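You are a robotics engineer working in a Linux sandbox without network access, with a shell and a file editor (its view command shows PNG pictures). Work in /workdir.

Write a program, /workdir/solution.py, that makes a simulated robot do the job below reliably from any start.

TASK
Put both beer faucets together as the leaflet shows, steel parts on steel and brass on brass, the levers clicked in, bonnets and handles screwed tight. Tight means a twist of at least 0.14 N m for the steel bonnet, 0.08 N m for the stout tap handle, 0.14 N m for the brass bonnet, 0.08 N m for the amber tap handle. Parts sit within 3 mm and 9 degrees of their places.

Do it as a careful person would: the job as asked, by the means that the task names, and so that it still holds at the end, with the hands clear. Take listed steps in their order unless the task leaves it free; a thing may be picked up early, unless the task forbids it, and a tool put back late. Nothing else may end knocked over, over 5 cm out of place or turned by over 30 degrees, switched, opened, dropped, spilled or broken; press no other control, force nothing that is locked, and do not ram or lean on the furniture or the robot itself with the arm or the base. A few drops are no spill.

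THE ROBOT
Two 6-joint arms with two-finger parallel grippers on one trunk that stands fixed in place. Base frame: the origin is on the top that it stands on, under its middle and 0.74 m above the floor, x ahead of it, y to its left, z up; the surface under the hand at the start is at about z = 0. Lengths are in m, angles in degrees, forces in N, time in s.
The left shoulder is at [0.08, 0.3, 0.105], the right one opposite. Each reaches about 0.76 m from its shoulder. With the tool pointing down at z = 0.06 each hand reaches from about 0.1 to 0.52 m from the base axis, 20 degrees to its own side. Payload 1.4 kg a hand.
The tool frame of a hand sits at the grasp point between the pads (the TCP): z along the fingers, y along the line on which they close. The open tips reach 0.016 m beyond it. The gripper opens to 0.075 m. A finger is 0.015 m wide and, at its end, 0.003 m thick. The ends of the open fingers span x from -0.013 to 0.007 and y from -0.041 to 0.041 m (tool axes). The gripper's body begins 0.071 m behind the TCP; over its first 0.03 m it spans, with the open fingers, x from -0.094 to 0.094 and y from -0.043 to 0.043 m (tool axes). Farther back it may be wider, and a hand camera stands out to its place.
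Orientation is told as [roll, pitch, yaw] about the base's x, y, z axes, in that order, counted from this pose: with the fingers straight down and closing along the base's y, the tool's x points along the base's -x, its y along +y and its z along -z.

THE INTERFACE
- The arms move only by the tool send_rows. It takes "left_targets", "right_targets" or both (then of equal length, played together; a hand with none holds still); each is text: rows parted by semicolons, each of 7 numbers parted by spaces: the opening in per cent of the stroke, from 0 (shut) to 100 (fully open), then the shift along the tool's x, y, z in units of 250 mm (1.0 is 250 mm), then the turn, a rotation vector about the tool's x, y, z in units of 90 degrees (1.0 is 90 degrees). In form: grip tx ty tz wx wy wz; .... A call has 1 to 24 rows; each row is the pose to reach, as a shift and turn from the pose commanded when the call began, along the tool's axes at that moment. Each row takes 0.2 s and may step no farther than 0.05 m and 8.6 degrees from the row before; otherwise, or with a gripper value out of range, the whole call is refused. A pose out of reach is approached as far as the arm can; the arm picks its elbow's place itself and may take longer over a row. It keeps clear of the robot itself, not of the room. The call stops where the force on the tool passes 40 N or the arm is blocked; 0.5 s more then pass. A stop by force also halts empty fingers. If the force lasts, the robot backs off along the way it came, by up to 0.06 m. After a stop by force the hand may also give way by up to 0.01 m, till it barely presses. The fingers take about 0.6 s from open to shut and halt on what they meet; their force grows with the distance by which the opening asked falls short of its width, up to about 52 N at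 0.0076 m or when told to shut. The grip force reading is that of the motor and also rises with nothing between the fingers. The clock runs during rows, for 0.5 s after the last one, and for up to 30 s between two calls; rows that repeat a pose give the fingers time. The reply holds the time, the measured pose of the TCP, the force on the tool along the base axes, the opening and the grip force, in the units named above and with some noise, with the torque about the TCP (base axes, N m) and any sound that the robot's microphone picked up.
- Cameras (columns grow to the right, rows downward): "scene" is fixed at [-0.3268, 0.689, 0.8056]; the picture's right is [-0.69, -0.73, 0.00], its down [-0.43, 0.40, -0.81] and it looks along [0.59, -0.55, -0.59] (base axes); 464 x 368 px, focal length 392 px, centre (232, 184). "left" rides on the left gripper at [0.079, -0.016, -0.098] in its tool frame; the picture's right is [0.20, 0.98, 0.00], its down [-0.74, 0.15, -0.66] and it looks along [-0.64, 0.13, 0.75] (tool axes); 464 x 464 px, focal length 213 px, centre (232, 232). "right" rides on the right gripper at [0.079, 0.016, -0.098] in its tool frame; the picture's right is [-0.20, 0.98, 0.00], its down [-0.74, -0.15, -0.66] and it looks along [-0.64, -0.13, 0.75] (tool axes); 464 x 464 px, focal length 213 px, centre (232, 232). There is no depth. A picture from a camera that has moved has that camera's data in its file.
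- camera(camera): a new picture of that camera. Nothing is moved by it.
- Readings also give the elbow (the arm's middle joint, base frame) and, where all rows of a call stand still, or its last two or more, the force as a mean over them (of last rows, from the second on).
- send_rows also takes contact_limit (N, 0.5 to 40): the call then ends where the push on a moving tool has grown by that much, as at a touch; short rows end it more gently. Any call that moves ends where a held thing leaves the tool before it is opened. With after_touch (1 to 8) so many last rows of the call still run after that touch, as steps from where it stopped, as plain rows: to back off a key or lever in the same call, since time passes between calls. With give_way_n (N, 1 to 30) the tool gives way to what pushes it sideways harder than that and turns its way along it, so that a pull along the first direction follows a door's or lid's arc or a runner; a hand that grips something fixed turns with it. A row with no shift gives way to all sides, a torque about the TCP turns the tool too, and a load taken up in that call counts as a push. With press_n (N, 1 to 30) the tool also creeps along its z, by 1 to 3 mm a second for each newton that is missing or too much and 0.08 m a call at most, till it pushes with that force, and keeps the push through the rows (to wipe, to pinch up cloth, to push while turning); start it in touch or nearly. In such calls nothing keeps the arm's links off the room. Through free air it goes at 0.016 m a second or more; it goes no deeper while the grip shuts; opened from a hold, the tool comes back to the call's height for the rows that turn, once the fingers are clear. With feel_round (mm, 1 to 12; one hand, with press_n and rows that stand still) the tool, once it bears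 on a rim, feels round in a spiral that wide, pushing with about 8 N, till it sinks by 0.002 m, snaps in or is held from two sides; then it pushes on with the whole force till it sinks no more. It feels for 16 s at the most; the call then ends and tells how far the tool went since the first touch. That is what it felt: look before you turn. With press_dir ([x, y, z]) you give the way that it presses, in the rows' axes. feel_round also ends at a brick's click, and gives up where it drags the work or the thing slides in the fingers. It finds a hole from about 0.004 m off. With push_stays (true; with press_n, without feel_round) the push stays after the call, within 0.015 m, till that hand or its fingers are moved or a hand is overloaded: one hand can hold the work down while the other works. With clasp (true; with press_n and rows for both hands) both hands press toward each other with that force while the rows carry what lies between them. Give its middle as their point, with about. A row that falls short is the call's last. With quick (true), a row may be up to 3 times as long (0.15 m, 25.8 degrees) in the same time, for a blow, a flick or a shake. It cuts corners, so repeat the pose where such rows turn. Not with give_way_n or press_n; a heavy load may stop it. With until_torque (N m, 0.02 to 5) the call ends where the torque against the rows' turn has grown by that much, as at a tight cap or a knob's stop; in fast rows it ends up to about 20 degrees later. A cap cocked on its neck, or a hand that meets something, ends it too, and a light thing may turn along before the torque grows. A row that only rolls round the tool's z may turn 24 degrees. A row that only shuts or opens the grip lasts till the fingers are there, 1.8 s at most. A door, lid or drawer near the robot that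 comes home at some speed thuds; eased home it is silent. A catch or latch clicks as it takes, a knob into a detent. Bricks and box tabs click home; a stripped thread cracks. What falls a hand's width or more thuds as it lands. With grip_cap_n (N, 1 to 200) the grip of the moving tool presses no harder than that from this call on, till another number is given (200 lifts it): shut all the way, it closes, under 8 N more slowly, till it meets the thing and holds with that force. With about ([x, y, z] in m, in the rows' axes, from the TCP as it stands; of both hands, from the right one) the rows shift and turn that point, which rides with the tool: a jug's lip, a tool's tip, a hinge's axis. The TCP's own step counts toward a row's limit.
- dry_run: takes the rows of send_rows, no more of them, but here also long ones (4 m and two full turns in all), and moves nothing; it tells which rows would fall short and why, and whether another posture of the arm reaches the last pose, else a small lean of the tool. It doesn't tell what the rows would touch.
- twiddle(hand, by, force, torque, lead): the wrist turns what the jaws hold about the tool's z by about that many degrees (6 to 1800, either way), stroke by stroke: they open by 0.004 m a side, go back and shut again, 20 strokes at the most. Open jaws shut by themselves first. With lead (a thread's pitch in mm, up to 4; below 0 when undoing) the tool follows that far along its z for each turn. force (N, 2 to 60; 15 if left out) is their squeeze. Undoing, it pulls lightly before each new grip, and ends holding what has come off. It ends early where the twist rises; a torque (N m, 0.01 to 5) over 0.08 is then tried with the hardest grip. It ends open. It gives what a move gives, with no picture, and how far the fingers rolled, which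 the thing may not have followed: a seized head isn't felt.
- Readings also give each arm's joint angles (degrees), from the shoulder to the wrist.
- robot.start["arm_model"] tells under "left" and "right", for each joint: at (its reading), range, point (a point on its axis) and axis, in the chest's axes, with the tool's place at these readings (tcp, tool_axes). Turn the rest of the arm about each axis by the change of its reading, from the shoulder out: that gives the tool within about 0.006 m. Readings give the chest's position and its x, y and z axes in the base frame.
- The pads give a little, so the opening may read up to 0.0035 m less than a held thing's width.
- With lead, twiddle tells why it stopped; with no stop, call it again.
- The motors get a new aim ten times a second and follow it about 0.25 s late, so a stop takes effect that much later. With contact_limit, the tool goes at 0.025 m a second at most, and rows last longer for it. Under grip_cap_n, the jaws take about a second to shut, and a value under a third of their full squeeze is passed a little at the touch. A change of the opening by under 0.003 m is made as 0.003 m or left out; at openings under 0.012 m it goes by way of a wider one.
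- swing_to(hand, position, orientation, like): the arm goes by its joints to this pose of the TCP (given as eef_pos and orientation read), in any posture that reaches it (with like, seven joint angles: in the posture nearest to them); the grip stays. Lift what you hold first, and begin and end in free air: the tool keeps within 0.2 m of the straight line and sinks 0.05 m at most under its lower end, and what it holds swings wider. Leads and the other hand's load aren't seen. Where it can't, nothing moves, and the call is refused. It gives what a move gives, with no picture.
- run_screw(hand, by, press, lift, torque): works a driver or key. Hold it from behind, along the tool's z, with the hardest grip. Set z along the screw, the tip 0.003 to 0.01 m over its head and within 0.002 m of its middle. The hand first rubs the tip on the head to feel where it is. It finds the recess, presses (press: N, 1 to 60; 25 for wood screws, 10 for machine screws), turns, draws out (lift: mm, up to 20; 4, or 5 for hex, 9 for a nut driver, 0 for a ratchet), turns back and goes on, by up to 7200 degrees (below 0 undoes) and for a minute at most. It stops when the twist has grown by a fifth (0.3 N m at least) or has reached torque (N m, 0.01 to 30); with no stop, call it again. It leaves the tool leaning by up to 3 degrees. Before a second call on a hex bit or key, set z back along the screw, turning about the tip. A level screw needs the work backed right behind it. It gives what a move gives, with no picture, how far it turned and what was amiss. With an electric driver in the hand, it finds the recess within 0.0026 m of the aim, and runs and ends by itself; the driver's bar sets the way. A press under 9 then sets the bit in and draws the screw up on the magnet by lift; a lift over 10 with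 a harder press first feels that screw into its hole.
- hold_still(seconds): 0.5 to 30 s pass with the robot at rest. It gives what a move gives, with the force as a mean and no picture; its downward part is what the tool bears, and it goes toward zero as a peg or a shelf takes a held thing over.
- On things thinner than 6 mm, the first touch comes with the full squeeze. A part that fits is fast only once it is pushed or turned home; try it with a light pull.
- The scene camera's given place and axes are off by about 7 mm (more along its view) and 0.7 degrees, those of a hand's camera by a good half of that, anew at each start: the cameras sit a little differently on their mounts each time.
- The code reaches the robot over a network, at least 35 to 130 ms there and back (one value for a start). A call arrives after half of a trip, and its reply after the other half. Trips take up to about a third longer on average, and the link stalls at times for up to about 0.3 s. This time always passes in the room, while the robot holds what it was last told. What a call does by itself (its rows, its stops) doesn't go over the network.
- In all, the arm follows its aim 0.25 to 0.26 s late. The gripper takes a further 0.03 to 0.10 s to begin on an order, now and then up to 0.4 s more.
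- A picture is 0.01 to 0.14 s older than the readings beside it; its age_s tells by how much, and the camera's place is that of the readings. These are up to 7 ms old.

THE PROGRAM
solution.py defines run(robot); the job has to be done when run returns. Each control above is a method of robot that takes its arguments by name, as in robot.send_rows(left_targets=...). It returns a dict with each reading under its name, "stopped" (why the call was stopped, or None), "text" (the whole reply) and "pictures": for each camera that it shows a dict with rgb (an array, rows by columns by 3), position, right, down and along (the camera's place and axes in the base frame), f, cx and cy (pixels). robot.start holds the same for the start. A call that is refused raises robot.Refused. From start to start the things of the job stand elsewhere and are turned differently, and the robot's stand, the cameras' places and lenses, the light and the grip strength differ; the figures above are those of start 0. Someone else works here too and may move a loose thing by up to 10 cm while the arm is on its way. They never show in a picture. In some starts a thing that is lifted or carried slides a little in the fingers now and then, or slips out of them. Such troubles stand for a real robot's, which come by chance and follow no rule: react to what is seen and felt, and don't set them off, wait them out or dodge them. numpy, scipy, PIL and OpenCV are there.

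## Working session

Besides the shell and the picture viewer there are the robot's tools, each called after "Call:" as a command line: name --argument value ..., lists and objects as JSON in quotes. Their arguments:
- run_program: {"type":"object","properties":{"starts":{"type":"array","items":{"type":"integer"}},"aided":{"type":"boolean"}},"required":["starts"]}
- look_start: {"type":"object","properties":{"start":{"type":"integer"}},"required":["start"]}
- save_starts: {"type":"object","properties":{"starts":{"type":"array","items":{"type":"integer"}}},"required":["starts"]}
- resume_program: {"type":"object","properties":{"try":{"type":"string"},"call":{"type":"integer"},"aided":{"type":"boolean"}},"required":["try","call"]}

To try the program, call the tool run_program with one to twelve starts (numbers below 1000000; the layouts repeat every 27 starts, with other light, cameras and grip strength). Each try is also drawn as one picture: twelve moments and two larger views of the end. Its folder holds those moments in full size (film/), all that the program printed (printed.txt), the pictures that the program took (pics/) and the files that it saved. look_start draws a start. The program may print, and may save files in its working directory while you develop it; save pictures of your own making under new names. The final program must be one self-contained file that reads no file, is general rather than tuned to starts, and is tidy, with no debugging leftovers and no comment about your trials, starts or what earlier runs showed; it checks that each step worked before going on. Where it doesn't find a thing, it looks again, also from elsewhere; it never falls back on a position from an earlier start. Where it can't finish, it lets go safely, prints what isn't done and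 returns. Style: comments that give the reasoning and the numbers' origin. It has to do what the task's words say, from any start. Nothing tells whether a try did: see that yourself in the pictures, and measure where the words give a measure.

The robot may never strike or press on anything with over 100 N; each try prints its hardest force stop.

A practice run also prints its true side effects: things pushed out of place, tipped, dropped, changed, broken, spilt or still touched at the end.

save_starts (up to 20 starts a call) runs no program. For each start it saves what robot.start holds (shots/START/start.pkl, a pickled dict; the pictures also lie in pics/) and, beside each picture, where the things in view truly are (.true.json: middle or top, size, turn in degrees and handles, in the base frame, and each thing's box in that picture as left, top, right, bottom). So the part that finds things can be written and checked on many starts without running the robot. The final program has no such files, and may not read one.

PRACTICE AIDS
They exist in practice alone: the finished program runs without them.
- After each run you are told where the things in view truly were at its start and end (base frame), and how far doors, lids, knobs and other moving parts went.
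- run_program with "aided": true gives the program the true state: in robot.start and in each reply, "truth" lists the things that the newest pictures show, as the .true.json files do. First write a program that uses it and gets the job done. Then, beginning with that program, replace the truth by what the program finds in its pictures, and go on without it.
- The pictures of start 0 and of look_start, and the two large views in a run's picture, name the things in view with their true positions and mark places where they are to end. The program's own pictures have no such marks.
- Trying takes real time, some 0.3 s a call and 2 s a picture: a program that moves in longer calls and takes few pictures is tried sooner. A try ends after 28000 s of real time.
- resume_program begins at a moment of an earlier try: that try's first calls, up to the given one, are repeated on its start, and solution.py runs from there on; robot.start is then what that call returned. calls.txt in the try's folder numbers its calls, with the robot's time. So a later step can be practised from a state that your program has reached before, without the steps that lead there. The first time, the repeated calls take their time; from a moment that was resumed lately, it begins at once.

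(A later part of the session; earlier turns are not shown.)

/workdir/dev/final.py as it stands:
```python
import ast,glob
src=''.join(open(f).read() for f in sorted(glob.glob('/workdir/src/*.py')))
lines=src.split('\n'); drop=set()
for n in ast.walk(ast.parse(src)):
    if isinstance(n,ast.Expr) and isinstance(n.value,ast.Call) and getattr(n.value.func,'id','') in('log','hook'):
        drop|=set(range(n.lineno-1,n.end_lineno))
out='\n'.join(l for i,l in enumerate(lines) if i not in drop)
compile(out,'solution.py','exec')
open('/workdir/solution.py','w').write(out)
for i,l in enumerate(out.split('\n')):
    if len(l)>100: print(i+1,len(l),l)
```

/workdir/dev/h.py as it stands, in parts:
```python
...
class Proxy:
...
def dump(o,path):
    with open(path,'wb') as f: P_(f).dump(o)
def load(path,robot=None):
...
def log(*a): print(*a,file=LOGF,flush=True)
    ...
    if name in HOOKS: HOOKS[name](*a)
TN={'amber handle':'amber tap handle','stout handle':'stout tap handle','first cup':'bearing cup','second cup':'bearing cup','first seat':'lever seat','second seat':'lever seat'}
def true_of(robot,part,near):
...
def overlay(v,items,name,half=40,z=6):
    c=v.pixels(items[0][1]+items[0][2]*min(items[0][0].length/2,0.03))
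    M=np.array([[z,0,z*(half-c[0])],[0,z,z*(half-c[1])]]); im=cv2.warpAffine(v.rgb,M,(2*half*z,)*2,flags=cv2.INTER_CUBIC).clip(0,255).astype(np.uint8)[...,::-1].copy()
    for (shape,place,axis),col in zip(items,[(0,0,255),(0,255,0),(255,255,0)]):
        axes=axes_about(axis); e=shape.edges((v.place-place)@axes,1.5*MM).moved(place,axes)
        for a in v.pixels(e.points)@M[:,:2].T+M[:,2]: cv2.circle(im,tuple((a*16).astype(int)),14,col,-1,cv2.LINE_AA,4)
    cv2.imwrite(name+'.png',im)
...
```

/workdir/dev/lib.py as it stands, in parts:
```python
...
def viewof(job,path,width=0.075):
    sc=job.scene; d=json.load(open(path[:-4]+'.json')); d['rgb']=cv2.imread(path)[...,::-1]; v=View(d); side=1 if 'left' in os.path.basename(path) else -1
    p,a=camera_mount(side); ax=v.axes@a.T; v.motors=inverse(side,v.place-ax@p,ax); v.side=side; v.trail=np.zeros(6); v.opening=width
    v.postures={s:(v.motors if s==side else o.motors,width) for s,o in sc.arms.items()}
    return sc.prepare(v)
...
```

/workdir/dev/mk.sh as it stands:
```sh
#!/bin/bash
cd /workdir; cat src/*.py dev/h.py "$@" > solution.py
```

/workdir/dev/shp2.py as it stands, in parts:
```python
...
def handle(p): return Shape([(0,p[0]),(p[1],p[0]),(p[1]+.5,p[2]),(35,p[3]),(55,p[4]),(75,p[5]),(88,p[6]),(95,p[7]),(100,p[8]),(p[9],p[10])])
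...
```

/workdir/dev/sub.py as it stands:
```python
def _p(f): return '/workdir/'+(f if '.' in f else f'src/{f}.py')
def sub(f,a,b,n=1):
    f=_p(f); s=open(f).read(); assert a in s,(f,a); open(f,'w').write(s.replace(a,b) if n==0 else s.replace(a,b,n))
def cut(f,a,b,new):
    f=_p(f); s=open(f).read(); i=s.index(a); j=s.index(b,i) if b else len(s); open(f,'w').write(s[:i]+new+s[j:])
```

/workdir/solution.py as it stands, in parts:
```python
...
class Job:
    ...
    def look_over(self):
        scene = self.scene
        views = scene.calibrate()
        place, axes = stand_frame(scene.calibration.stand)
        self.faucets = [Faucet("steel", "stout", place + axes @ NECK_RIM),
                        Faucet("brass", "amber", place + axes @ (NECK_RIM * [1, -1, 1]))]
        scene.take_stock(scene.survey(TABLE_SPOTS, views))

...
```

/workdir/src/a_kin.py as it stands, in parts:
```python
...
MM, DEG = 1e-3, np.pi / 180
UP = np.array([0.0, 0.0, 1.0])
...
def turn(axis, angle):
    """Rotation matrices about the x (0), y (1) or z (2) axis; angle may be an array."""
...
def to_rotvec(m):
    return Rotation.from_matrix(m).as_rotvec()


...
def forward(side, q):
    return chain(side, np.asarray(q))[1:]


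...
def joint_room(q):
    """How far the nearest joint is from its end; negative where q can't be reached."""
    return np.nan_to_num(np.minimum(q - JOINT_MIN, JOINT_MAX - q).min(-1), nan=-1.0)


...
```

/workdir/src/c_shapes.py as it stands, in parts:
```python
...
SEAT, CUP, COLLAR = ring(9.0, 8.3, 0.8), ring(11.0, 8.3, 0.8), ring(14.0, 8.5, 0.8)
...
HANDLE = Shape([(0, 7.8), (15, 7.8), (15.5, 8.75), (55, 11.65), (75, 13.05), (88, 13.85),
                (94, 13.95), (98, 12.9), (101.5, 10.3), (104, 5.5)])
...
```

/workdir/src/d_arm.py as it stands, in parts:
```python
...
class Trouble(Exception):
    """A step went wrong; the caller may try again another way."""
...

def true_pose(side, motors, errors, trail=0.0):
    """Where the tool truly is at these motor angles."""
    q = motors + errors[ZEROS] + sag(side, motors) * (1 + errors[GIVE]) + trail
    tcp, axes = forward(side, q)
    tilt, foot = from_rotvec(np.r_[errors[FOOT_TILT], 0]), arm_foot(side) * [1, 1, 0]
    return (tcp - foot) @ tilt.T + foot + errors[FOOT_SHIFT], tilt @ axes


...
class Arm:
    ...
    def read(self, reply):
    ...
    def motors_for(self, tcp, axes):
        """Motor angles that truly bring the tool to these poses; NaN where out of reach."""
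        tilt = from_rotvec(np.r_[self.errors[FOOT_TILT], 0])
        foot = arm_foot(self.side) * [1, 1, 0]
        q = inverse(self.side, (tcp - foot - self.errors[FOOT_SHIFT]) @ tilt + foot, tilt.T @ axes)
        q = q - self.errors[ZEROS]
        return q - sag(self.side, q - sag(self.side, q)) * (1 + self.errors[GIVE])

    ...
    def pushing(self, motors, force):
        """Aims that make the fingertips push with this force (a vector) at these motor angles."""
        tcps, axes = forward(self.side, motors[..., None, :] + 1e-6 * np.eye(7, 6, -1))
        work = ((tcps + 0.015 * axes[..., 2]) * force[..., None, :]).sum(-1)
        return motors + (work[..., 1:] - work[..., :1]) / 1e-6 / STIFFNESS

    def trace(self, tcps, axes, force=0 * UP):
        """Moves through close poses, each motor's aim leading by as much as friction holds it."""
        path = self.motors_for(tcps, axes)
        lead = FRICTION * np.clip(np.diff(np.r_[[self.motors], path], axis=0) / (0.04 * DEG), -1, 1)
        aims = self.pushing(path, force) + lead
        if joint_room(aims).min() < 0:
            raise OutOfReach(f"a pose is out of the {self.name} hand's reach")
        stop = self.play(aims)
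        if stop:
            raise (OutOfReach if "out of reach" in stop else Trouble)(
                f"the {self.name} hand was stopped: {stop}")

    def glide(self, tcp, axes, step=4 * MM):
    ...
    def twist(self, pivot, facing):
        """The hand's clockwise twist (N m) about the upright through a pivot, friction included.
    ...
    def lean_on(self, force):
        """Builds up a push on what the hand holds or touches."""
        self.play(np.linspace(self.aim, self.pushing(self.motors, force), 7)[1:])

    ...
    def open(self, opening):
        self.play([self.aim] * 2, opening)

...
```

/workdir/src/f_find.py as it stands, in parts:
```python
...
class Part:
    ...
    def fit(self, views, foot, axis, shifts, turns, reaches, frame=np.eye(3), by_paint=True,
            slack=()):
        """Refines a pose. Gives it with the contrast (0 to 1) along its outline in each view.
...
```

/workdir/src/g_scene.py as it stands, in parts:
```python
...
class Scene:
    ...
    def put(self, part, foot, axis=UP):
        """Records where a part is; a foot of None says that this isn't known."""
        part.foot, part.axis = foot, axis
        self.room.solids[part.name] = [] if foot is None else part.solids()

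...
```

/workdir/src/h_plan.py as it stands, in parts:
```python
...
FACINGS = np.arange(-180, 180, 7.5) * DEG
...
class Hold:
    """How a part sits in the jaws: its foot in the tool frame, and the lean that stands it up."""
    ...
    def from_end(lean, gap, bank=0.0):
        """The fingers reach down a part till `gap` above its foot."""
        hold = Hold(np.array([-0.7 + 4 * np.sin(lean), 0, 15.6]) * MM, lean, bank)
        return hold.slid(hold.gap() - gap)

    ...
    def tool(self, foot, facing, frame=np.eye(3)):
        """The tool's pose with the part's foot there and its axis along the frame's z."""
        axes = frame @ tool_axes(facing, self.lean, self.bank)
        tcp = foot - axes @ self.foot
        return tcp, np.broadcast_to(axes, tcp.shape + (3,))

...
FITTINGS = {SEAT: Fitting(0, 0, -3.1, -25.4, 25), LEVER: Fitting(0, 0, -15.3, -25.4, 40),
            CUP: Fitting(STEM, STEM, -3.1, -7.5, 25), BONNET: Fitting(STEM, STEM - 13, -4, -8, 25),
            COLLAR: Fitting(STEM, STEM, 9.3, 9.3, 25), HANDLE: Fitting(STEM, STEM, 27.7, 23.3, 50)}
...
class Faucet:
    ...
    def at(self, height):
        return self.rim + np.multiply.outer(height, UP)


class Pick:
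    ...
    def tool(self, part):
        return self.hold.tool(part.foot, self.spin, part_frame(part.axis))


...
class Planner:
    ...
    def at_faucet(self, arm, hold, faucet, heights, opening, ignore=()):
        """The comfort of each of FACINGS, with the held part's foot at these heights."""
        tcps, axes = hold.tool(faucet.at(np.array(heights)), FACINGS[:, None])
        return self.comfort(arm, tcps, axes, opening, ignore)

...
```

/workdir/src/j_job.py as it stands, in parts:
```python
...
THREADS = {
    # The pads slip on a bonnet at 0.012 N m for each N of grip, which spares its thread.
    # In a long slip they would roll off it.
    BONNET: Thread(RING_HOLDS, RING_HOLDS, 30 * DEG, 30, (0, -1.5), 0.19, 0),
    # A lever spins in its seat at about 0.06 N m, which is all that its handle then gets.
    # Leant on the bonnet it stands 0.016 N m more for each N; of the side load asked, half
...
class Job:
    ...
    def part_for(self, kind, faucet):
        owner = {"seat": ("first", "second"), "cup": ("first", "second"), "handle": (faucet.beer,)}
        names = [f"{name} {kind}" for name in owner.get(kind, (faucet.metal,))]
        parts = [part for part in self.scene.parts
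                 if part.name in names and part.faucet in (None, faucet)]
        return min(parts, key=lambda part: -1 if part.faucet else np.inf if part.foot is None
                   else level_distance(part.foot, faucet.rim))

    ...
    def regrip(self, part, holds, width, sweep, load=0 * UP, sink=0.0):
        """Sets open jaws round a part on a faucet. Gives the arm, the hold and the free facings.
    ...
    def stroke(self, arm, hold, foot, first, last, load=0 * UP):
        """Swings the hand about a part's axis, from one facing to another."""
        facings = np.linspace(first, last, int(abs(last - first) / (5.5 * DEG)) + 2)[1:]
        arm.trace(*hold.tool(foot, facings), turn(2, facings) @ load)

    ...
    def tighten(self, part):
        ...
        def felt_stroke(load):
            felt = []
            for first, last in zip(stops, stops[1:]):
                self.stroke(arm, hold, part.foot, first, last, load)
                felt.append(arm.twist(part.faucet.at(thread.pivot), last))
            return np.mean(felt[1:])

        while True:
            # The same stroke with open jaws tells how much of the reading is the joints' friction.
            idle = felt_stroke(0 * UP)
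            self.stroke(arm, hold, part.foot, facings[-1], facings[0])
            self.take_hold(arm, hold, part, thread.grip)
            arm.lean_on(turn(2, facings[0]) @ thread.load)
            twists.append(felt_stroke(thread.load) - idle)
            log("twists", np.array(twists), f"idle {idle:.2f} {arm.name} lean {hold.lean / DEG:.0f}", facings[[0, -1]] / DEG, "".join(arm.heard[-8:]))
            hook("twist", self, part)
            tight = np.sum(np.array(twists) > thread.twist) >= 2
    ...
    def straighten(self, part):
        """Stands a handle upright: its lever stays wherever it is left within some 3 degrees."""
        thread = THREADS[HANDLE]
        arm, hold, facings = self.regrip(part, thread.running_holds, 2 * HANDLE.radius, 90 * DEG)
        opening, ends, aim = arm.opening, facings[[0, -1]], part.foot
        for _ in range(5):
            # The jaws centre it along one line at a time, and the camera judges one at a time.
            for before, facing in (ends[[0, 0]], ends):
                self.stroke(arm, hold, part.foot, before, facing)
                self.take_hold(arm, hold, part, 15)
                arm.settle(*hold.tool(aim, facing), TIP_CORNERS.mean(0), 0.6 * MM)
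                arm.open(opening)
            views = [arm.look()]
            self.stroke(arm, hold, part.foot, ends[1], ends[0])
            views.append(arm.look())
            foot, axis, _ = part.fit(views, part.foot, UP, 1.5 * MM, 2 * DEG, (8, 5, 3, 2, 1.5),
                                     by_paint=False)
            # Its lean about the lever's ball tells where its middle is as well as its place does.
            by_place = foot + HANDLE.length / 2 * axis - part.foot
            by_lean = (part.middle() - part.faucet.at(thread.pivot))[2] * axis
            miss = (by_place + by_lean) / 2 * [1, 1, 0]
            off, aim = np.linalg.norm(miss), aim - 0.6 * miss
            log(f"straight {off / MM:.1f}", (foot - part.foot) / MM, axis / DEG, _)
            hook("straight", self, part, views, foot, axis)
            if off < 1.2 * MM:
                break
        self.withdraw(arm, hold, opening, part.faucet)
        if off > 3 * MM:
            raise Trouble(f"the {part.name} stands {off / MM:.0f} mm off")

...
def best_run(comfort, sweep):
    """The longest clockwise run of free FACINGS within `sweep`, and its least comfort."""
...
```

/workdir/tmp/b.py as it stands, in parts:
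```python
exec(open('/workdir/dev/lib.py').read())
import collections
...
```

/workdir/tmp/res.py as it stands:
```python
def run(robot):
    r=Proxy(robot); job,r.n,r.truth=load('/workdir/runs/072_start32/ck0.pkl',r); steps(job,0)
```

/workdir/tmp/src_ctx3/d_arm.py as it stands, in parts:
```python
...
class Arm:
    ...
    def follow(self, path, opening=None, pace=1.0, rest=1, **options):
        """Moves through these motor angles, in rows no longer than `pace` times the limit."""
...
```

View /workdir/runs/076_start14/film.png

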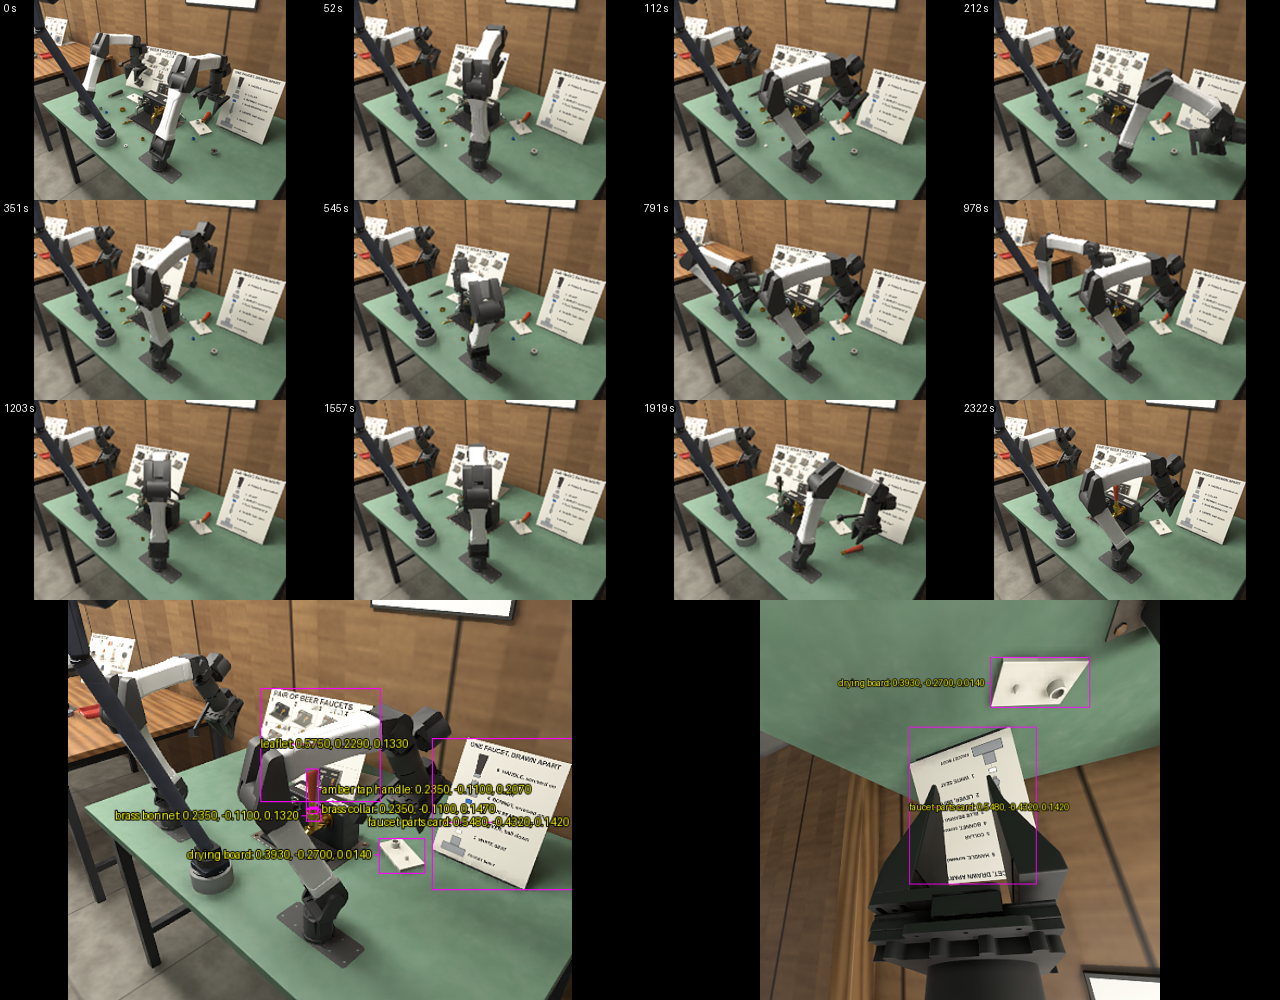

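```bash
cd /workdir; ls runs/076_start14/pics | grep png | sort -n | tail -12; cat dev/lib.py; cat runs/076_start14/pics/1335_*.json; head -3 runs/076_start14/calls.txt
```

```text
1224_right.png
1227_right.png
1233_right.png
1242_right.png
1250_right.png
1251_left.png
1260_right.png
1261_left.png
1404_left.png
1406_left.png
1437_right.png
1439_right.png
import glob,sys
sys.path.insert(0,'/workdir/dev')
for _f in sorted(glob.glob('/workdir/src/*.py'))+['/workdir/dev/h.py']: exec(compile(open(_f).read(),_f,'exec'))
import plot
if 'Job' not in globals():
    class Job: pass
def use(f): exec(compile(open('/workdir/dev/'+f).read().split('\nif __name__')[0].split('\n',1)[1],f,'exec'),globals())
def ld(k,name='sur'):
    job,n,truth=load(f'/workdir/ck/{name}_{k}.pkl'); job.truth=truth
    for v in getattr(job,'views',[]): v.rgb=v.rgb.astype(np.float32)
    return job
import json
def viewof(job,path,width=0.075):
    sc=job.scene; d=json.load(open(path[:-4]+'.json')); d['rgb']=cv2.imread(path)[...,::-1]; v=View(d); side=1 if 'left' in os.path.basename(path) else -1
    p,a=camera_mount(side); ax=v.axes@a.T; v.motors=inverse(side,v.place-ax@p,ax); v.side=side; v.trail=np.zeros(6); v.opening=width
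    v.postures={s:(v.motors if s==side else o.motors,width) for s,o in sc.arms.items()}
    return sc.prepare(v)
def panel(v,part,name,half=30,z=6):
    c=v.pixels(part.middle()); M=np.array([[z,0,z*(half-c[0])],[0,z,z*(half-c[1])]]); out=[]
    for im in (v.rgb[...,::-1],np.dstack([255*part.share(v.paints)*(1-0.5*v.blocked)]*3)):
        im=cv2.warpAffine(im.astype(np.float32),M,(2*half*z,)*2,flags=cv2.INTER_CUBIC).clip(0,255).astype(np.uint8).copy(); axes=axes_about(part.axis); e=part.outline(v,part.foot,axes).moved(part.foot,axes)
        for a in v.pixels(e.points)@M[:,:2].T+M[:,2]: cv2.circle(im,tuple((a*16).astype(int)),14,(0,0,255),-1,cv2.LINE_AA,4)
        out.append(im)
    return np.vstack(out)
def pic(run,call):
    """path of the picture taken at this call number of calls.txt"""
    C=[int(l.split()[0]) for l in open(f'{run}/calls.txt') if 'camera' in l]
    P=[p for p in sorted(glob.glob(f'{run}/pics/*.png'),key=lambda p:int(os.path.basename(p).split('_')[0])) if not os.path.basename(p).startswith('000')]
    return P[len(P)-len(C)+C.index(call)]
1 1.2 s send_rows
2 2.2 s send_rows
3 2.4 s dry_runcat: 'runs/076_start14/pics/1335_*.json': No such file or directory
```

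```bash
cd /workdir; cp solution.py tmp/final_076.py; cat > dev/x22.py <<'EOF'
def run(robot):
    job=Job(Proxy(robot)); job.look_over(); job.scene.calibration.sightings=[]; r=job.scene.robot
    dump((job,r.n,r.truth),'ck0.pkl'); log('CK',0,r.n,[p.name for p in job.scene.parts if p.foot is None])
EOF
dev/mk.sh dev/r1.py dev/x22.py; cat dev/res.sh; cat dev/mm.py
```

```text
#!/bin/bash
# res.sh TRY N [extra file]: build a solution that resumes from checkpoint N of that try
cd /workdir; cat > tmp/res.py <<EOT
def run(robot):
    r=Proxy(robot); job,r.n,r.truth=load('/workdir/runs/$1/ck$2.pkl',r); steps(job,$2)
EOT
dev/mk.sh dev/r1.py tmp/res.py $3; grep "^CK $2 " runs/$1/log.txt
import sys,cv2,numpy as np
n=int(sys.argv[1]); side=int(sys.argv[2]); ims=[]
for f in sys.argv[3:]:
    im=cv2.resize(cv2.imread(f),(side,side),interpolation=cv2.INTER_AREA); cv2.putText(im,'/'.join(f.split('/')[-2:])[:-4].replace('start',''),(3,12),0,0.42,(255,255,0),1); ims.append(im)
ims+=[0*ims[0]]*(-len(ims)%n)
cv2.imwrite('/workdir/tmp/m.png',np.vstack([np.hstack(ims[k:k+n]) for k in range(0,len(ims),n)]))
```

Call:
run_program --starts '[14]' --aided true

```text
start 14: the program ran to its end; ended at 307 s after 195 calls; force stops 0; side effects: none; picture: runs/077_start14/film.png
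truly, at the start (base frame, m): lever seat middle [0.293, 0.274, 0.005], turned 135.0 degrees; steel collar middle [0.136, 0.264, 0.007], turned -139.0 degrees; lever seat middle [0.037, -0.105, 0.005], turned 30.0 degrees; bearing cup middle [0.295, -0.299, 0.006], turned -60.0 degrees; brass collar middle [0.123, -0.126, 0.007], turned -77.0 degrees; steel lever middle [0.407, -0.141, 0.007], turned -111.0 degrees; steel bonnet middle [0.281, -0.424, 0.009], turned -148.0 degrees; stout tap handle middle [0.303, 0.346, 0.011], turned 91.0 degrees; brass lever middle [0.158, 0.038, 0.008], turned 81.0 degrees; brass bonnet middle [0.216, 0.157, 0.009], turned 175.0 degrees; amber tap handle middle [0.474, -0.249, 0.016], turned -58.0 degrees; drying board middle [0.393, -0.27, 0.014], turned -115.0 degrees; drying board middle [0.36, 0.205, 0.014], turned -90.0 degrees; leaflet middle [0.575, 0.229, 0.133], turned -78.0 degrees; faucet parts card middle [0.548, -0.432, 0.142], turned -88.0 degrees
truly, at the end (base frame, m): steel collar middle [0.136, 0.264, 0.007], turned -139.0 degrees; lever seat middle [0.037, -0.105, 0.005], turned 30.0 degrees; brass collar middle [0.123, -0.126, 0.007], turned -77.0 degrees; steel bonnet middle [0.281, -0.424, 0.009], turned -148.0 degrees; stout tap handle middle [0.303, 0.346, 0.011], turned 91.0 degrees; brass lever middle [0.158, 0.038, 0.008], turned 81.0 degrees; brass bonnet middle [0.216, 0.157, 0.009], turned 175.0 degrees; amber tap handle middle [0.474, -0.249, 0.016], turned -58.0 degrees; drying board middle [0.36, 0.205, 0.014], turned -90.0 degrees; drying board middle [0.393, -0.27, 0.014], turned -115.0 degrees; leaflet middle [0.575, 0.229, 0.133], turned -78.0 degrees; faucet parts card middle [0.548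, -0.432, 0.142], turned -88.0 degrees
```

```bash
cd /workdir; cat > dev/an26.py <<'EOF'
exec(open('/workdir/dev/lib.py').read())
job,n,truth=load(sys.argv[1]); run=sys.argv[2]; os.chdir('/workdir/tmp')
for f,name,pics in [(job.faucets[0],'stout handle',sys.argv[3].split(',')),(job.faucets[1],'amber handle',sys.argv[4].split(','))]:
    part=next(p for p in job.scene.parts if p.name==name); job.scene.put(part,f.at(FITTINGS[HANDLE].home))
    V=[viewof(job,f'{run}/pics/{p}.png',0.039) for p in pics]
    foot,axis,c=part.fit(V,part.foot,UP,1.5*MM,2*DEG,(8,5,3,2,1.5),by_paint=False)
    print(name,(foot-part.foot)/MM,axis/DEG,c,'place',(foot+HANDLE.length/2*axis-part.foot)/MM,'lean',axis*86)
    for k,v in enumerate(V):
        overlay(v,[(HANDLE,part.foot,UP),(HANDLE,foot,axis),(COLLAR,f.at(9.3*MM),UP)],f'{name[:5]}{k}',120,2); print(v.place-f.rim)
EOF
python3 dev/an26.py /workdir/runs/077_start14/ck0.pkl /workdir/runs/076_start14 1404_left,1406_left 1437_right,1439_right; python3 dev/mm.py 2 480 tmp/stout0.png tmp/stout1.png tmp/amber0.png tmp/amber1.png
```

```text
stout handle [ 1.38 -1.89  1.85] [-0.41  0.73 57.29] [ nan 0.85] place [ 1.01 -1.23 53.84] lean [-0.62  1.09 85.99]
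[0.04 0.13 0.08]
[-0.13  0.03  0.07]
amber handle [0.32 0.35 2.2 ] [-0.35 -0.32 57.29] [0.87 0.79] place [-0.    0.05 54.2 ] lean [-0.53 -0.49 86.  ]
[-0.14  0.02  0.07]
[-0.01 -0.14  0.07]
```

View /workdir/tmp/m.png

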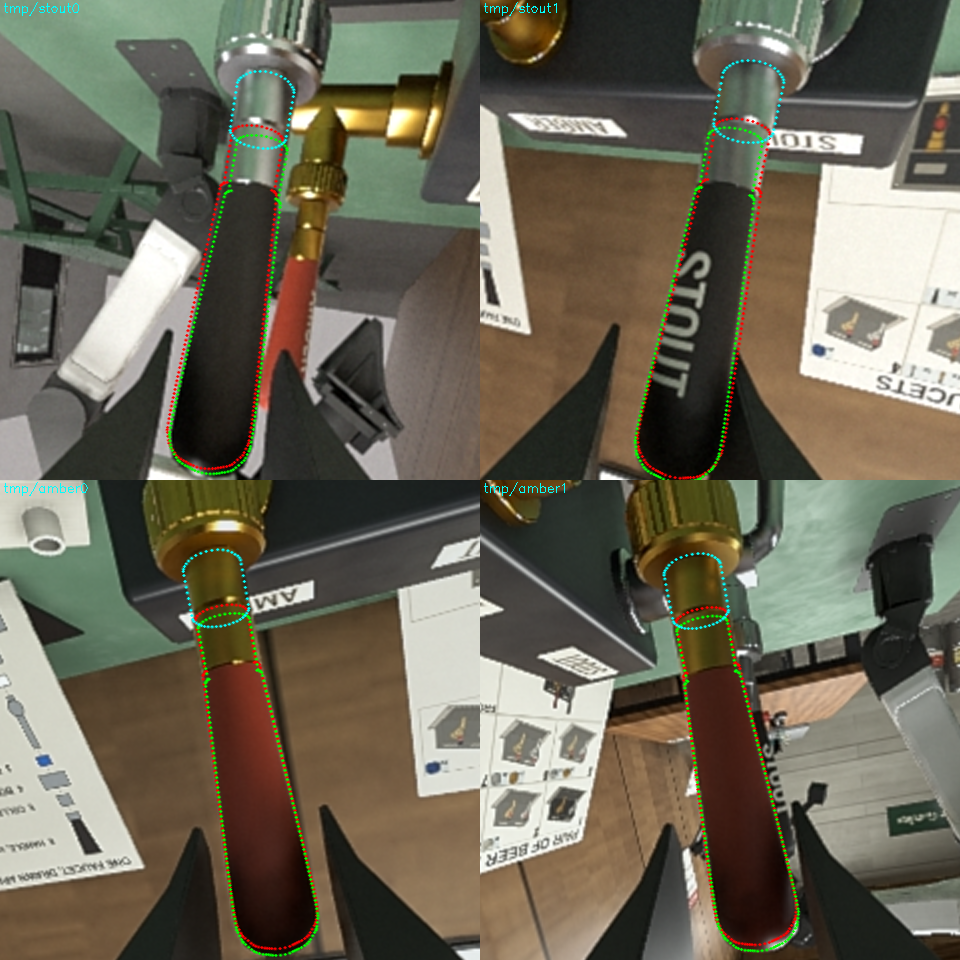

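```bash
cd /workdir; cat > solution.py <<'EOF'
def run(robot):
    def show(r):
        t=r.get('truth'); t=t.get('things') if isinstance(t,dict) else t
        print([(x['name'],x['centre'],x['tilt']) for x in t if 'handle' in x['name']], r['left_grip_width'], r['left_eef_pos'])
    show(robot.start); show(robot.camera(camera='left'))
EOF
```

```text
(no output)
```

Call:
resume_program --try "076_start14" --call 1337 --aided true

```text
start 14: the program crashed; ended at 2254 s after 1 calls; force stops 0; side effects: faucet handle0 is still touched; picture: runs/078_start14/film.png
truly, at the start (base frame, m): lever seat middle [0.293, 0.274, 0.005], turned 135.0 degrees; steel collar middle [0.136, 0.264, 0.007], turned -139.0 degrees; lever seat middle [0.037, -0.105, 0.005], turned 30.0 degrees; bearing cup middle [0.295, -0.299, 0.006], turned -60.0 degrees; brass collar middle [0.123, -0.126, 0.007], turned -77.0 degrees; steel lever middle [0.407, -0.141, 0.007], turned -111.0 degrees; steel bonnet middle [0.281, -0.424, 0.009], turned -148.0 degrees; stout tap handle middle [0.303, 0.346, 0.011], turned 91.0 degrees; brass lever middle [0.158, 0.038, 0.008], turned 81.0 degrees; brass bonnet middle [0.216, 0.157, 0.009], turned 175.0 degrees; amber tap handle middle [0.474, -0.249, 0.016], turned -58.0 degrees; drying board middle [0.393, -0.27, 0.014], turned -115.0 degrees; drying board middle [0.36, 0.205, 0.014], turned -90.0 degrees; leaflet middle [0.575, 0.229, 0.133], turned -78.0 degrees; faucet parts card middle [0.548, -0.432, 0.142], turned -88.0 degrees
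truly, at the end (base frame, m): steel collar middle [0.236, 0.011, 0.147], turned 21.0 degrees; brass collar middle [0.236, -0.11, 0.147], turned -140.0 degrees; steel bonnet middle [0.235, 0.01, 0.132], turned -65.0 degrees; stout tap handle middle [0.237, 0.01, 0.206], turned -67.0 degrees; brass bonnet middle [0.235, -0.11, 0.132], turned 167.0 degrees; amber tap handle middle [0.236, -0.11, 0.207], turned 89.0 degrees; drying board middle [0.393, -0.27, 0.014], turned -115.0 degrees; faucet parts card middle [0.548, -0.432, 0.142], turned -88.0 degrees; leaflet middle [0.575, 0.229, 0.133], turned -78.0 degrees
[('stout tap handle', [0.237, 0.01, 0.206], 1), ('amber tap handle', [0.236, -0.11, 0.207], 0)] 0.0359 [0.2224, -0.0053, 0.2489]
Traceback (most recent call last):
  File "solution.py", line 5, in run
    show(robot.start); show(robot.camera(camera='left'))
                       ~~~~^^^^^^^^^^^^^^^^^^^^^^^^^^^^^
  File "solution.py", line 4, in show
    print([(x['name'],x['centre'],x['tilt']) for x in t if 'handle' in x['name']], r['left_grip_width'], r['left_eef_pos'])
                                                                                   ~^^^^^^^^^^^^^^^^^^^
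KeyError: 'left_grip_width'
```

```bash
cd /workdir
grep -h -B3 -A3 "blocked" runs/075_start56/log.txt | cut -c1-220; cat > dev/an27.py <<'EOF'
exec(open('/workdir/dev/lib.py').read())
for run in sorted(glob.glob('/workdir/runs/07[15]_*')+glob.glob('/workdir/runs/069_*')):
    if not os.path.exists(run+'/ck10.pkl'): continue
    job,n,t=load(run+'/ck10.pkl'); L=open(run+'/log.txt').read(); seen=set()
    for i in (0,1):
        part=L.split(f'===== {10+i} ')[1].split('=====')[0] if f'===== {10+i} ' in L else ''
        for m in re.finditer(r'twists \[(.*?)\] idle \S+ (\w+) lean (\d+) \[\s*(\S+)\s+(\S+?)\s*\]',part):
            key=(i,*m.groups()[1:])
            if key in seen: continue
            seen.add(key); arm=job.arms[1 if m[2]=='left' else -1]; hold=Hold.from_end(int(m[3])*DEG,78*MM); F=np.linspace(float(m[4]),float(m[5]),4)*DEG
            q=arm.motors_for(*hold.tool(job.faucets[i].at(23.3*MM),F)); a=arm.pushing(q,turn(2,F)@THREADS[HANDLE].load)
            (p0,r0),(p1,r1)=forward(arm.side,q),forward(arm.side,a)
            print(run[-11:],key,'mm',np.linalg.norm(p1-p0,axis=1)/MM,'deg',np.linalg.norm(to_rotvec(r1@r0.swapaxes(1,2)),axis=1)/DEG,'q',abs(a-q).max(0)[3:5]/DEG,'blocked' if 'blocked' in part else '')
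EOF
python3 dev/an27.py
```

```text
   rel (256, 40.0, 1, [0.234, 0.11, 0.206])
twists [0.16] idle 0.09 right lean 38 [90. 45.] 
   rel (236, -4.0, 5, [0.239, 0.116, 0.207])
MISHAP 1109 the right hand was stopped: stopped in row 2 (right hand): the arm was blocked; the commanded pose is now the measured one | trace < stroke < felt_stroke < tighten 
   rel (236, -25.0, 2, [0.235, 0.112, 0.207])
MISHAP 1136 the right hand was stopped: stopped in row 2 (right hand): the arm was blocked; the commanded pose is now the measured one | trace < stroke < felt_stroke < tighten 
   rel (237, -45.0, 2, [0.236, 0.112, 0.207])
twists [0.2] idle 0.02 right lean 38 [90. 45.] 
   rel (237, -89.0, 5, [0.24, 0.115, 0.207])
069_start29 (0, 'right', '38', '90.', '45.') mm [61.76 65.91 65.78 61.37] deg [14.69 15.24 15.22 14.62] q [13.66  3.82] 
069_start29 (1, 'right', '32', '82.5', '37.5') mm [61.28 66.   66.1  61.5 ] deg [14.68 15.29 15.29 14.68] q [13.9   4.19] 
069_start30 (0, 'right', '32', '82.5', '37.5') mm [61.36 66.08 66.26 61.84] deg [14.73 15.35 15.36 14.77] q [13.87  4.03] 
069_start30 (1, 'right', '38', '67.5', '22.5') mm [58.54 65.11 64.4  56.88] deg [14.08 14.86 14.78 13.87] q [13.72  4.74] 
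069_start38 (0, 'left', '32', '-37.5', '-82.5') mm [60.87 65.94 66.29 61.81] deg [14.63 15.31 15.37 14.78] q [13.9   4.28] 
069_start38 (1, 'right', '32', '67.5', '22.5') mm [59.82 65.21 64.95 59.19] deg [14.3  14.96 14.94 14.24] q [13.88  4.71] 
071_start31 (0, 'left', '38', '-30.', '-75.') mm [59.95 66.44 66.03 58.9 ] deg [14.51 15.31 15.21 14.25] q [13.86  4.51] 
071_start31 (1, 'right', '32', '75.', '30.') mm [58.85 64.87 66.   61.77] deg [14.19 14.98 15.16 14.68] q [13.85  4.23] 
071_start33 (0, 'left', '32', '-37.5', '-82.5') mm [62.36 66.54 65.58 59.89] deg [14.9  15.45 15.31 14.52] q [14.    4.48] 
071_start33 (1, 'right', '32', '67.5', '22.5') mm [62.39 65.97 63.62 56.34] deg [14.7  15.09 14.75 13.82] q [13.97  4.93] 
075_start32 (0, 'left', '38', '-37.5', '-82.5') mm [58.68 65.56 65.34 58.07] deg [14.18 15.04 15.01 14.11] q [13.74  4.4 ] 
075_start32 (1, 'right', '38', '82.5', '37.5') mm [58.87 65.45 64.93 57.66] deg [14.15 14.96 14.9  14.02] q [13.74  4.65] 
075_start37 (0, 'right', '32', '97.5', '52.5') mm [60.56 65.47 66.33 62.73] deg [14.61 15.3  15.43 14.96] q [13.99  4.63] 
075_start37 (1, 'right', '38', '90.', '45.') mm [55.82 63.86 65.86 60.61] deg [13.77 14.75 14.99 14.36] q [13.82  5.21] 
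075_start39 (0, 'left', '32', '-30.', '-75.') mm [60.93 66.   65.73 60.25] deg [14.56 15.24 15.23 14.53] q [13.9   4.13] 
075_start39 (1, 'right', '32', '75.', '30.') mm [61.21 66.15 65.59 59.8 ] deg [14.66 15.31 15.23 14.45] q [13.92  4.15] 
075_start56 (0, 'right', '38', '90.', '45.') mm [61.66 65.86 65.78 61.38] deg [14.68 15.23 15.22 14.63] q [13.66  3.83] blocked
075_start56 (1, 'right', '32', '82.5', '37.5') mm [61.17 65.96 66.11 61.54] deg [14.66 15.28 15.29 14.69] q [13.9   4.21] 
```

```bash
cd /workdir; cat > tmp/e.py <<'EOF'
exec(open('dev/sub.py').read())
sub('d_arm','''def true_pose(side''','''class Blocked(Trouble):
    """The robot ended a move because the hand didn't follow."""


def true_pose(side''')
sub('d_arm','''            raise (OutOfReach if "out of reach" in stop else Trouble)(
                f"the {self.name} hand was stopped: {stop}")
''','''            kind = Blocked if "blocked" in stop else Trouble
            raise (OutOfReach if "out of reach" in stop else kind)(
                f"the {self.name} hand was stopped: {stop}")
''')
sub('j_job','''                self.stroke(arm, hold, part.foot, first, last, load)
                felt.append(arm.twist(part.faucet.at(thread.pivot), last))
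            return np.mean(felt[1:])
''','''                try:
                    self.stroke(arm, hold, part.foot, first, last, load)
                    felt.append(arm.twist(part.faucet.at(thread.pivot), last))
                except Blocked:
                    log("BLOCKED", first / DEG, load)
                    # To push, the soft wrist trails its aim by 14 degrees, which the robot may
                    # take for being stuck. That takes the load off; go on with a little less.
                    load = 0.9 * load
                    arm.lean_on(turn(2, last) @ load)
            if len(felt) < 3:
                raise Trouble(f"the hand can't turn the {part.name}")
            return np.mean(felt[1:])
''')
sub('j_job','''        arm, hold, facings = self.regrip(part, thread.running_holds, 2 * HANDLE.radius, 90 * DEG)
''','''        # The swinging hand strays by up to 5 mm, and its open jaws must not nudge the handle.
        arm, hold, facings = self.regrip(part, thread.running_holds, 2 * HANDLE.radius + 16 * MM,
                                         90 * DEG)
''')
EOF
python3 tmp/e.py; cat > dev/an28.py <<'EOF'
exec(open('/workdir/dev/lib.py').read())
for run in sorted(glob.glob('/workdir/runs/07[15]_*')+glob.glob('/workdir/runs/06[149]_*')):
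    if not os.path.exists(run+'/ck12.pkl'): continue
    job,n,t=load(run+'/ck12.pkl'); out=[]
    for f in job.faucets:
        part=job.part_for('handle',f)
        for extra in (0,16):
            best=[]
            for arm in job.arms.values():
                for hold in THREADS[HANDLE].running_holds:
                    c=job.planner.at_faucet(arm,hold,f,23.3*MM+np.array([0,4*MM]),2*HANDLE.radius+(11+extra)*MM,[part.name]); c[joint_room(arm.motors_for(*hold.tool(part.foot,FACINGS)))<3*DEG]=-1
                    F,e=best_run(c,90*DEG); best.append((len(F),round(float(e),2)))
            out.append(max(best))
    print(run[-11:],job.faucets[0].rim,out)
EOF
python3 dev/an28.py
```

```text
061_start10 [0.18 0.06 0.13] [(13, 0.76), (13, 0.76), (13, 0.73), (13, 0.73)]
061_start12 [0.24 0.06 0.13] [(13, 0.76), (13, 0.76), (13, 0.76), (13, 0.76)]
061_start13 [0.23 0.11 0.13] [(13, 0.76), (13, 0.76), (13, 0.77), (13, 0.77)]
/061_start9 [ 0.23 -0.04  0.13] [(13, 0.78), (13, 0.78), (13, 0.35), (13, 0.35)]
/064_start4 [0.24 0.05 0.13] [(13, 0.77), (13, 0.77), (13, 0.76), (13, 0.76)]
/064_start5 [0.19 0.06 0.13] [(13, 0.75), (13, 0.75), (13, 0.76), (13, 0.76)]
069_start29 [0.23 0.11 0.13] [(13, 0.72), (13, 0.72), (13, 0.79), (13, 0.79)]
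069_start30 [0.23 0.01 0.13] [(13, 0.78), (13, 0.78), (13, 0.73), (13, 0.73)]
069_start38 [0.23 0.   0.13] [(13, 0.77), (13, 0.77), (13, 0.74), (13, 0.74)]
071_start31 [0.24 0.05 0.13] [(13, 0.77), (13, 0.77), (13, 0.76), (13, 0.76)]
071_start33 [0.23 0.01 0.13] [(13, 0.78), (13, 0.78), (13, 0.72), (13, 0.72)]
075_start32 [0.19 0.06 0.13] [(13, 0.75), (13, 0.75), (13, 0.76), (13, 0.76)]
075_start37 [0.18 0.06 0.13] [(13, 0.76), (13, 0.76), (13, 0.73), (13, 0.73)]
075_start39 [0.24 0.06 0.13] [(13, 0.76), (13, 0.76), (13, 0.76), (13, 0.76)]
075_start56 [0.23 0.11 0.13] [(13, 0.72), (13, 0.72), (13, 0.79), (13, 0.79)]
```

```bash
cd /workdir; cat > tmp/e.py <<'EOF'
exec(open('dev/sub.py').read())
sub('j_job','''        if off > 3 * MM:
''','''        if off > 2 * MM:  # the task allows 3 mm, and the pictures may err by 1 mm
''')
EOF
python3 tmp/e.py; python3 dev/final.py; cp solution.py tmp/final_079.py
```

```text
(no output)
```

Call:
run_program --starts '[17,18,19,20]'

```text
start 17: the program ran to its end; ended at 2268 s after 1347 calls; force stops 0; side effects: none; picture: runs/079_start17/film.png
truly, at the start (base frame, m): lever seat middle [0.307, 0.321, 0.005], turned 134.0 degrees; bearing cup middle [0.369, 0.094, 0.006], turned 71.0 degrees; steel collar middle [0.097, -0.032, 0.007], turned 13.0 degrees; lever seat middle [0.241, -0.361, 0.005], turned -76.0 degrees; bearing cup middle [0.489, -0.066, 0.006], turned 167.0 degrees; brass collar middle [0.468, 0.071, 0.007], turned -124.0 degrees; steel lever middle [0.456, -0.295, 0.017], turned 84.0 degrees; steel bonnet middle [0.296, -0.295, 0.009], turned -40.0 degrees; stout tap handle middle [0.312, 0.11, 0.011], turned 111.0 degrees; brass lever middle [0.241, 0.088, 0.009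], turned 98.0 degrees; brass bonnet middle [0.391, 0.333, 0.009], turned 111.0 degrees; drying board middle [0.422, -0.265, 0.014], turned -73.0 degrees; drying board middle [0.36, 0.205, 0.014], turned -90.0 degrees; leaflet middle [0.566, 0.329, 0.133], turned -87.0 degrees; faucet parts card middle [0.618, -0.314, 0.142], turned -90.0 degrees
truly, at the end (base frame, m): steel collar middle [0.235, 0.01, 0.147], turned -106.0 degrees; brass collar middle [0.235, -0.11, 0.147], turned 13.0 degrees; steel bonnet middle [0.235, 0.01, 0.132], turned 20.0 degrees; stout tap handle middle [0.234, 0.011, 0.207], turned -60.0 degrees; brass bonnet middle [0.235, -0.11, 0.132], turned 35.0 degrees; amber tap handle middle [0.236, -0.111, 0.206], turned 55.0 degrees; drying board middle [0.36, 0.205, 0.014], turned -90.0 degrees; drying board middle [0.422, -0.265, 0.014], turned -73.0 degrees; leaflet middle [0.566, 0.329, 0.133], turned -87.0 degrees; faucet parts card middle [0.618, -0.314, 0.142], turned -90.0 degrees
The steel faucet is put together.
The brass faucet is put together.

start 18: the program ran to its end; ended at 2477 s after 1480 calls; force stops 0; side effects: none; picture: runs/079_start18/film.png
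truly, at the start (base frame, m): lever seat middle [0.315, 0.147, 0.005], turned 60.0 degrees; bearing cup middle [0.079, 0.097, 0.006], turned -91.0 degrees; steel collar middle [0.28, 0.294, 0.007], turned 48.0 degrees; bearing cup middle [0.093, -0.04, 0.006], turned -40.0 degrees; steel lever middle [0.38, -0.177, 0.011], turned 82.0 degrees; steel bonnet middle [0.171, -0.217, 0.009], turned 68.0 degrees; stout tap handle middle [0.434, 0.125, 0.011], turned 94.0 degrees; brass lever middle [0.078, 0.138, 0.007], turned -74.0 degrees; brass bonnet middle [0.145, 0.002, 0.009], turned 101.0 degrees; amber tap handle middle [0.445, -0.126, 0.011], turned 0.0 degrees; drying board middle [0.366, -0.256, 0.014], turned -86.0 degrees; drying board middle [0.36, 0.255, 0.014], turned -90.0 degrees; faucet parts card middle [0.582, -0.258, 0.142], turned -91.0 degrees; leaflet middle [0.603, 0.389, 0.133], turned -78.0 degrees
truly, at the end (base frame, m): steel collar middle [0.235, 0.06, 0.147], turned -100.0 degrees; brass collar middle [0.235, -0.06, 0.147], turned 51.0 degrees; steel bonnet middle [0.235, 0.06, 0.132], turned 128.0 degrees; stout tap handle middle [0.234, 0.06, 0.207], turned -87.0 degrees; brass bonnet middle [0.235, -0.06, 0.132], turned -127.0 degrees; amber tap handle middle [0.235, -0.061, 0.207], turned 55.0 degrees; drying board middle [0.366, -0.256, 0.014], turned -86.0 degrees; drying board middle [0.36, 0.255, 0.014], turned -90.0 degrees; faucet parts card middle [0.582, -0.258, 0.142], turned -91.0 degrees; leaflet middle [0.603, 0.389, 0.133], turned -78.0 degrees
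Mishap: the brass bonnet slipped out.
Mishap: the brass bonnet isn't where it was seen.
Mishap: the steel collar isn't where it was seen.
The steel faucet is put together.
The brass faucet is put together.

start 19: the program ran to its end; ended at 2361 s after 1376 calls; force stops 0; side effects: none; picture: runs/079_start19/film.png
truly, at the start (base frame, m): lever seat middle [0.414, 0.11, 0.005], turned -13.0 degrees; bearing cup middle [0.463, 0.168, 0.006], turned -79.0 degrees; lever seat middle [0.101, 0.057, 0.005], turned 44.0 degrees; bearing cup middle [0.145, 0.032, 0.006], turned -23.0 degrees; brass collar middle [0.507, -0.059, 0.007], turned 15.0 degrees; steel lever middle [0.333, -0.107, 0.007], turned 136.0 degrees; steel bonnet middle [0.211, -0.168, 0.009], turned -89.0 degrees; stout tap handle middle [0.292, 0.438, 0.011], turned 93.0 degrees; brass lever middle [0.428, 0.297, 0.007], turned 75.0 degrees; brass bonnet middle [0.232, 0.329, 0.009], turned 94.0 degrees; amber tap handle middle [0.437, 0.015, 0.011], turned 107.0 degrees; drying board middle [0.36, 0.305, 0.014], turned -90.0 degrees; drying board middle [0.36, -0.205, 0.014], turned -90.0 degrees; faucet parts card middle [0.502, -0.342, 0.142], turned -86.0 degrees; leaflet middle [0.598, 0.425, 0.133], turned -76.0 degrees
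truly, at the end (base frame, m): steel collar middle [0.235, 0.111, 0.147], turned -97.0 degrees; brass collar middle [0.235, -0.01, 0.147], turned -46.0 degrees; steel bonnet middle [0.235, 0.11, 0.132], turned -96.0 degrees; stout tap handle middle [0.234, 0.111, 0.207], turned -31.0 degrees; brass bonnet middle [0.235, -0.01, 0.132], turned 3.0 degrees; amber tap handle middle [0.235, -0.01, 0.206], turned 38.0 degrees; faucet parts card middle [0.502, -0.342, 0.142], turned -86.0 degrees; drying board middle [0.36, 0.305, 0.014], turned -90.0 degrees; drying board middle [0.36, -0.205, 0.014], turned -90.0 degrees; leaflet middle [0.598, 0.425, 0.133], turned -76.0 degrees
The steel faucet is put together.
The brass faucet is put together.

start 20: the program ran to its end; ended at 2099 s after 1270 calls; force stops 0; side effects: none; picture: runs/079_start20/film.png
truly, at the start (base frame, m): lever seat middle [0.342, -0.109, 0.005], turned -62.0 degrees; bearing cup middle [0.448, -0.216, 0.006], turned -67.0 degrees; steel lever middle [0.422, -0.142, 0.007], turned -100.0 degrees; steel bonnet middle [0.255, -0.299, 0.009], turned 121.0 degrees; stout tap handle middle [0.177, 0.353, 0.011], turned -133.0 degrees; brass lever middle [0.422, 0.053, 0.007], turned 81.0 degrees; brass bonnet middle [0.433, 0.102, 0.009], turned -148.0 degrees; amber tap handle middle [0.143, -0.139, 0.011], turned 73.0 degrees; drying board middle [0.36, 0.305, 0.014], turned -90.0 degrees; drying board middle [0.36, -0.205, 0.014], turned -90.0 degrees; faucet parts card middle [0.577, -0.168, 0.142], turned -90.0 degrees; leaflet middle [0.583, 0.425, 0.133], turned -70.0 degrees
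truly, at the end (base frame, m): steel collar middle [0.235, 0.111, 0.147], turned -2.0 degrees; brass collar middle [0.235, -0.01, 0.147], turned -36.0 degrees; steel bonnet middle [0.235, 0.11, 0.132], turned -149.0 degrees; stout tap handle middle [0.236, 0.111, 0.207], turned -36.0 degrees; brass bonnet middle [0.235, -0.01, 0.132], turned -148.0 degrees; amber tap handle middle [0.235, -0.011, 0.207], turned 62.0 degrees; drying board middle [0.36, 0.305, 0.014], turned -90.0 degrees; drying board middle [0.36, -0.205, 0.014], turned -90.0 degrees; leaflet middle [0.583, 0.425, 0.133], turned -70.0 degrees; faucet parts card middle [0.577, -0.168, 0.142], turned -90.0 degrees
Mishap: the first cup isn't where it was seen.
The steel faucet is put together.
The brass faucet is put together.
```

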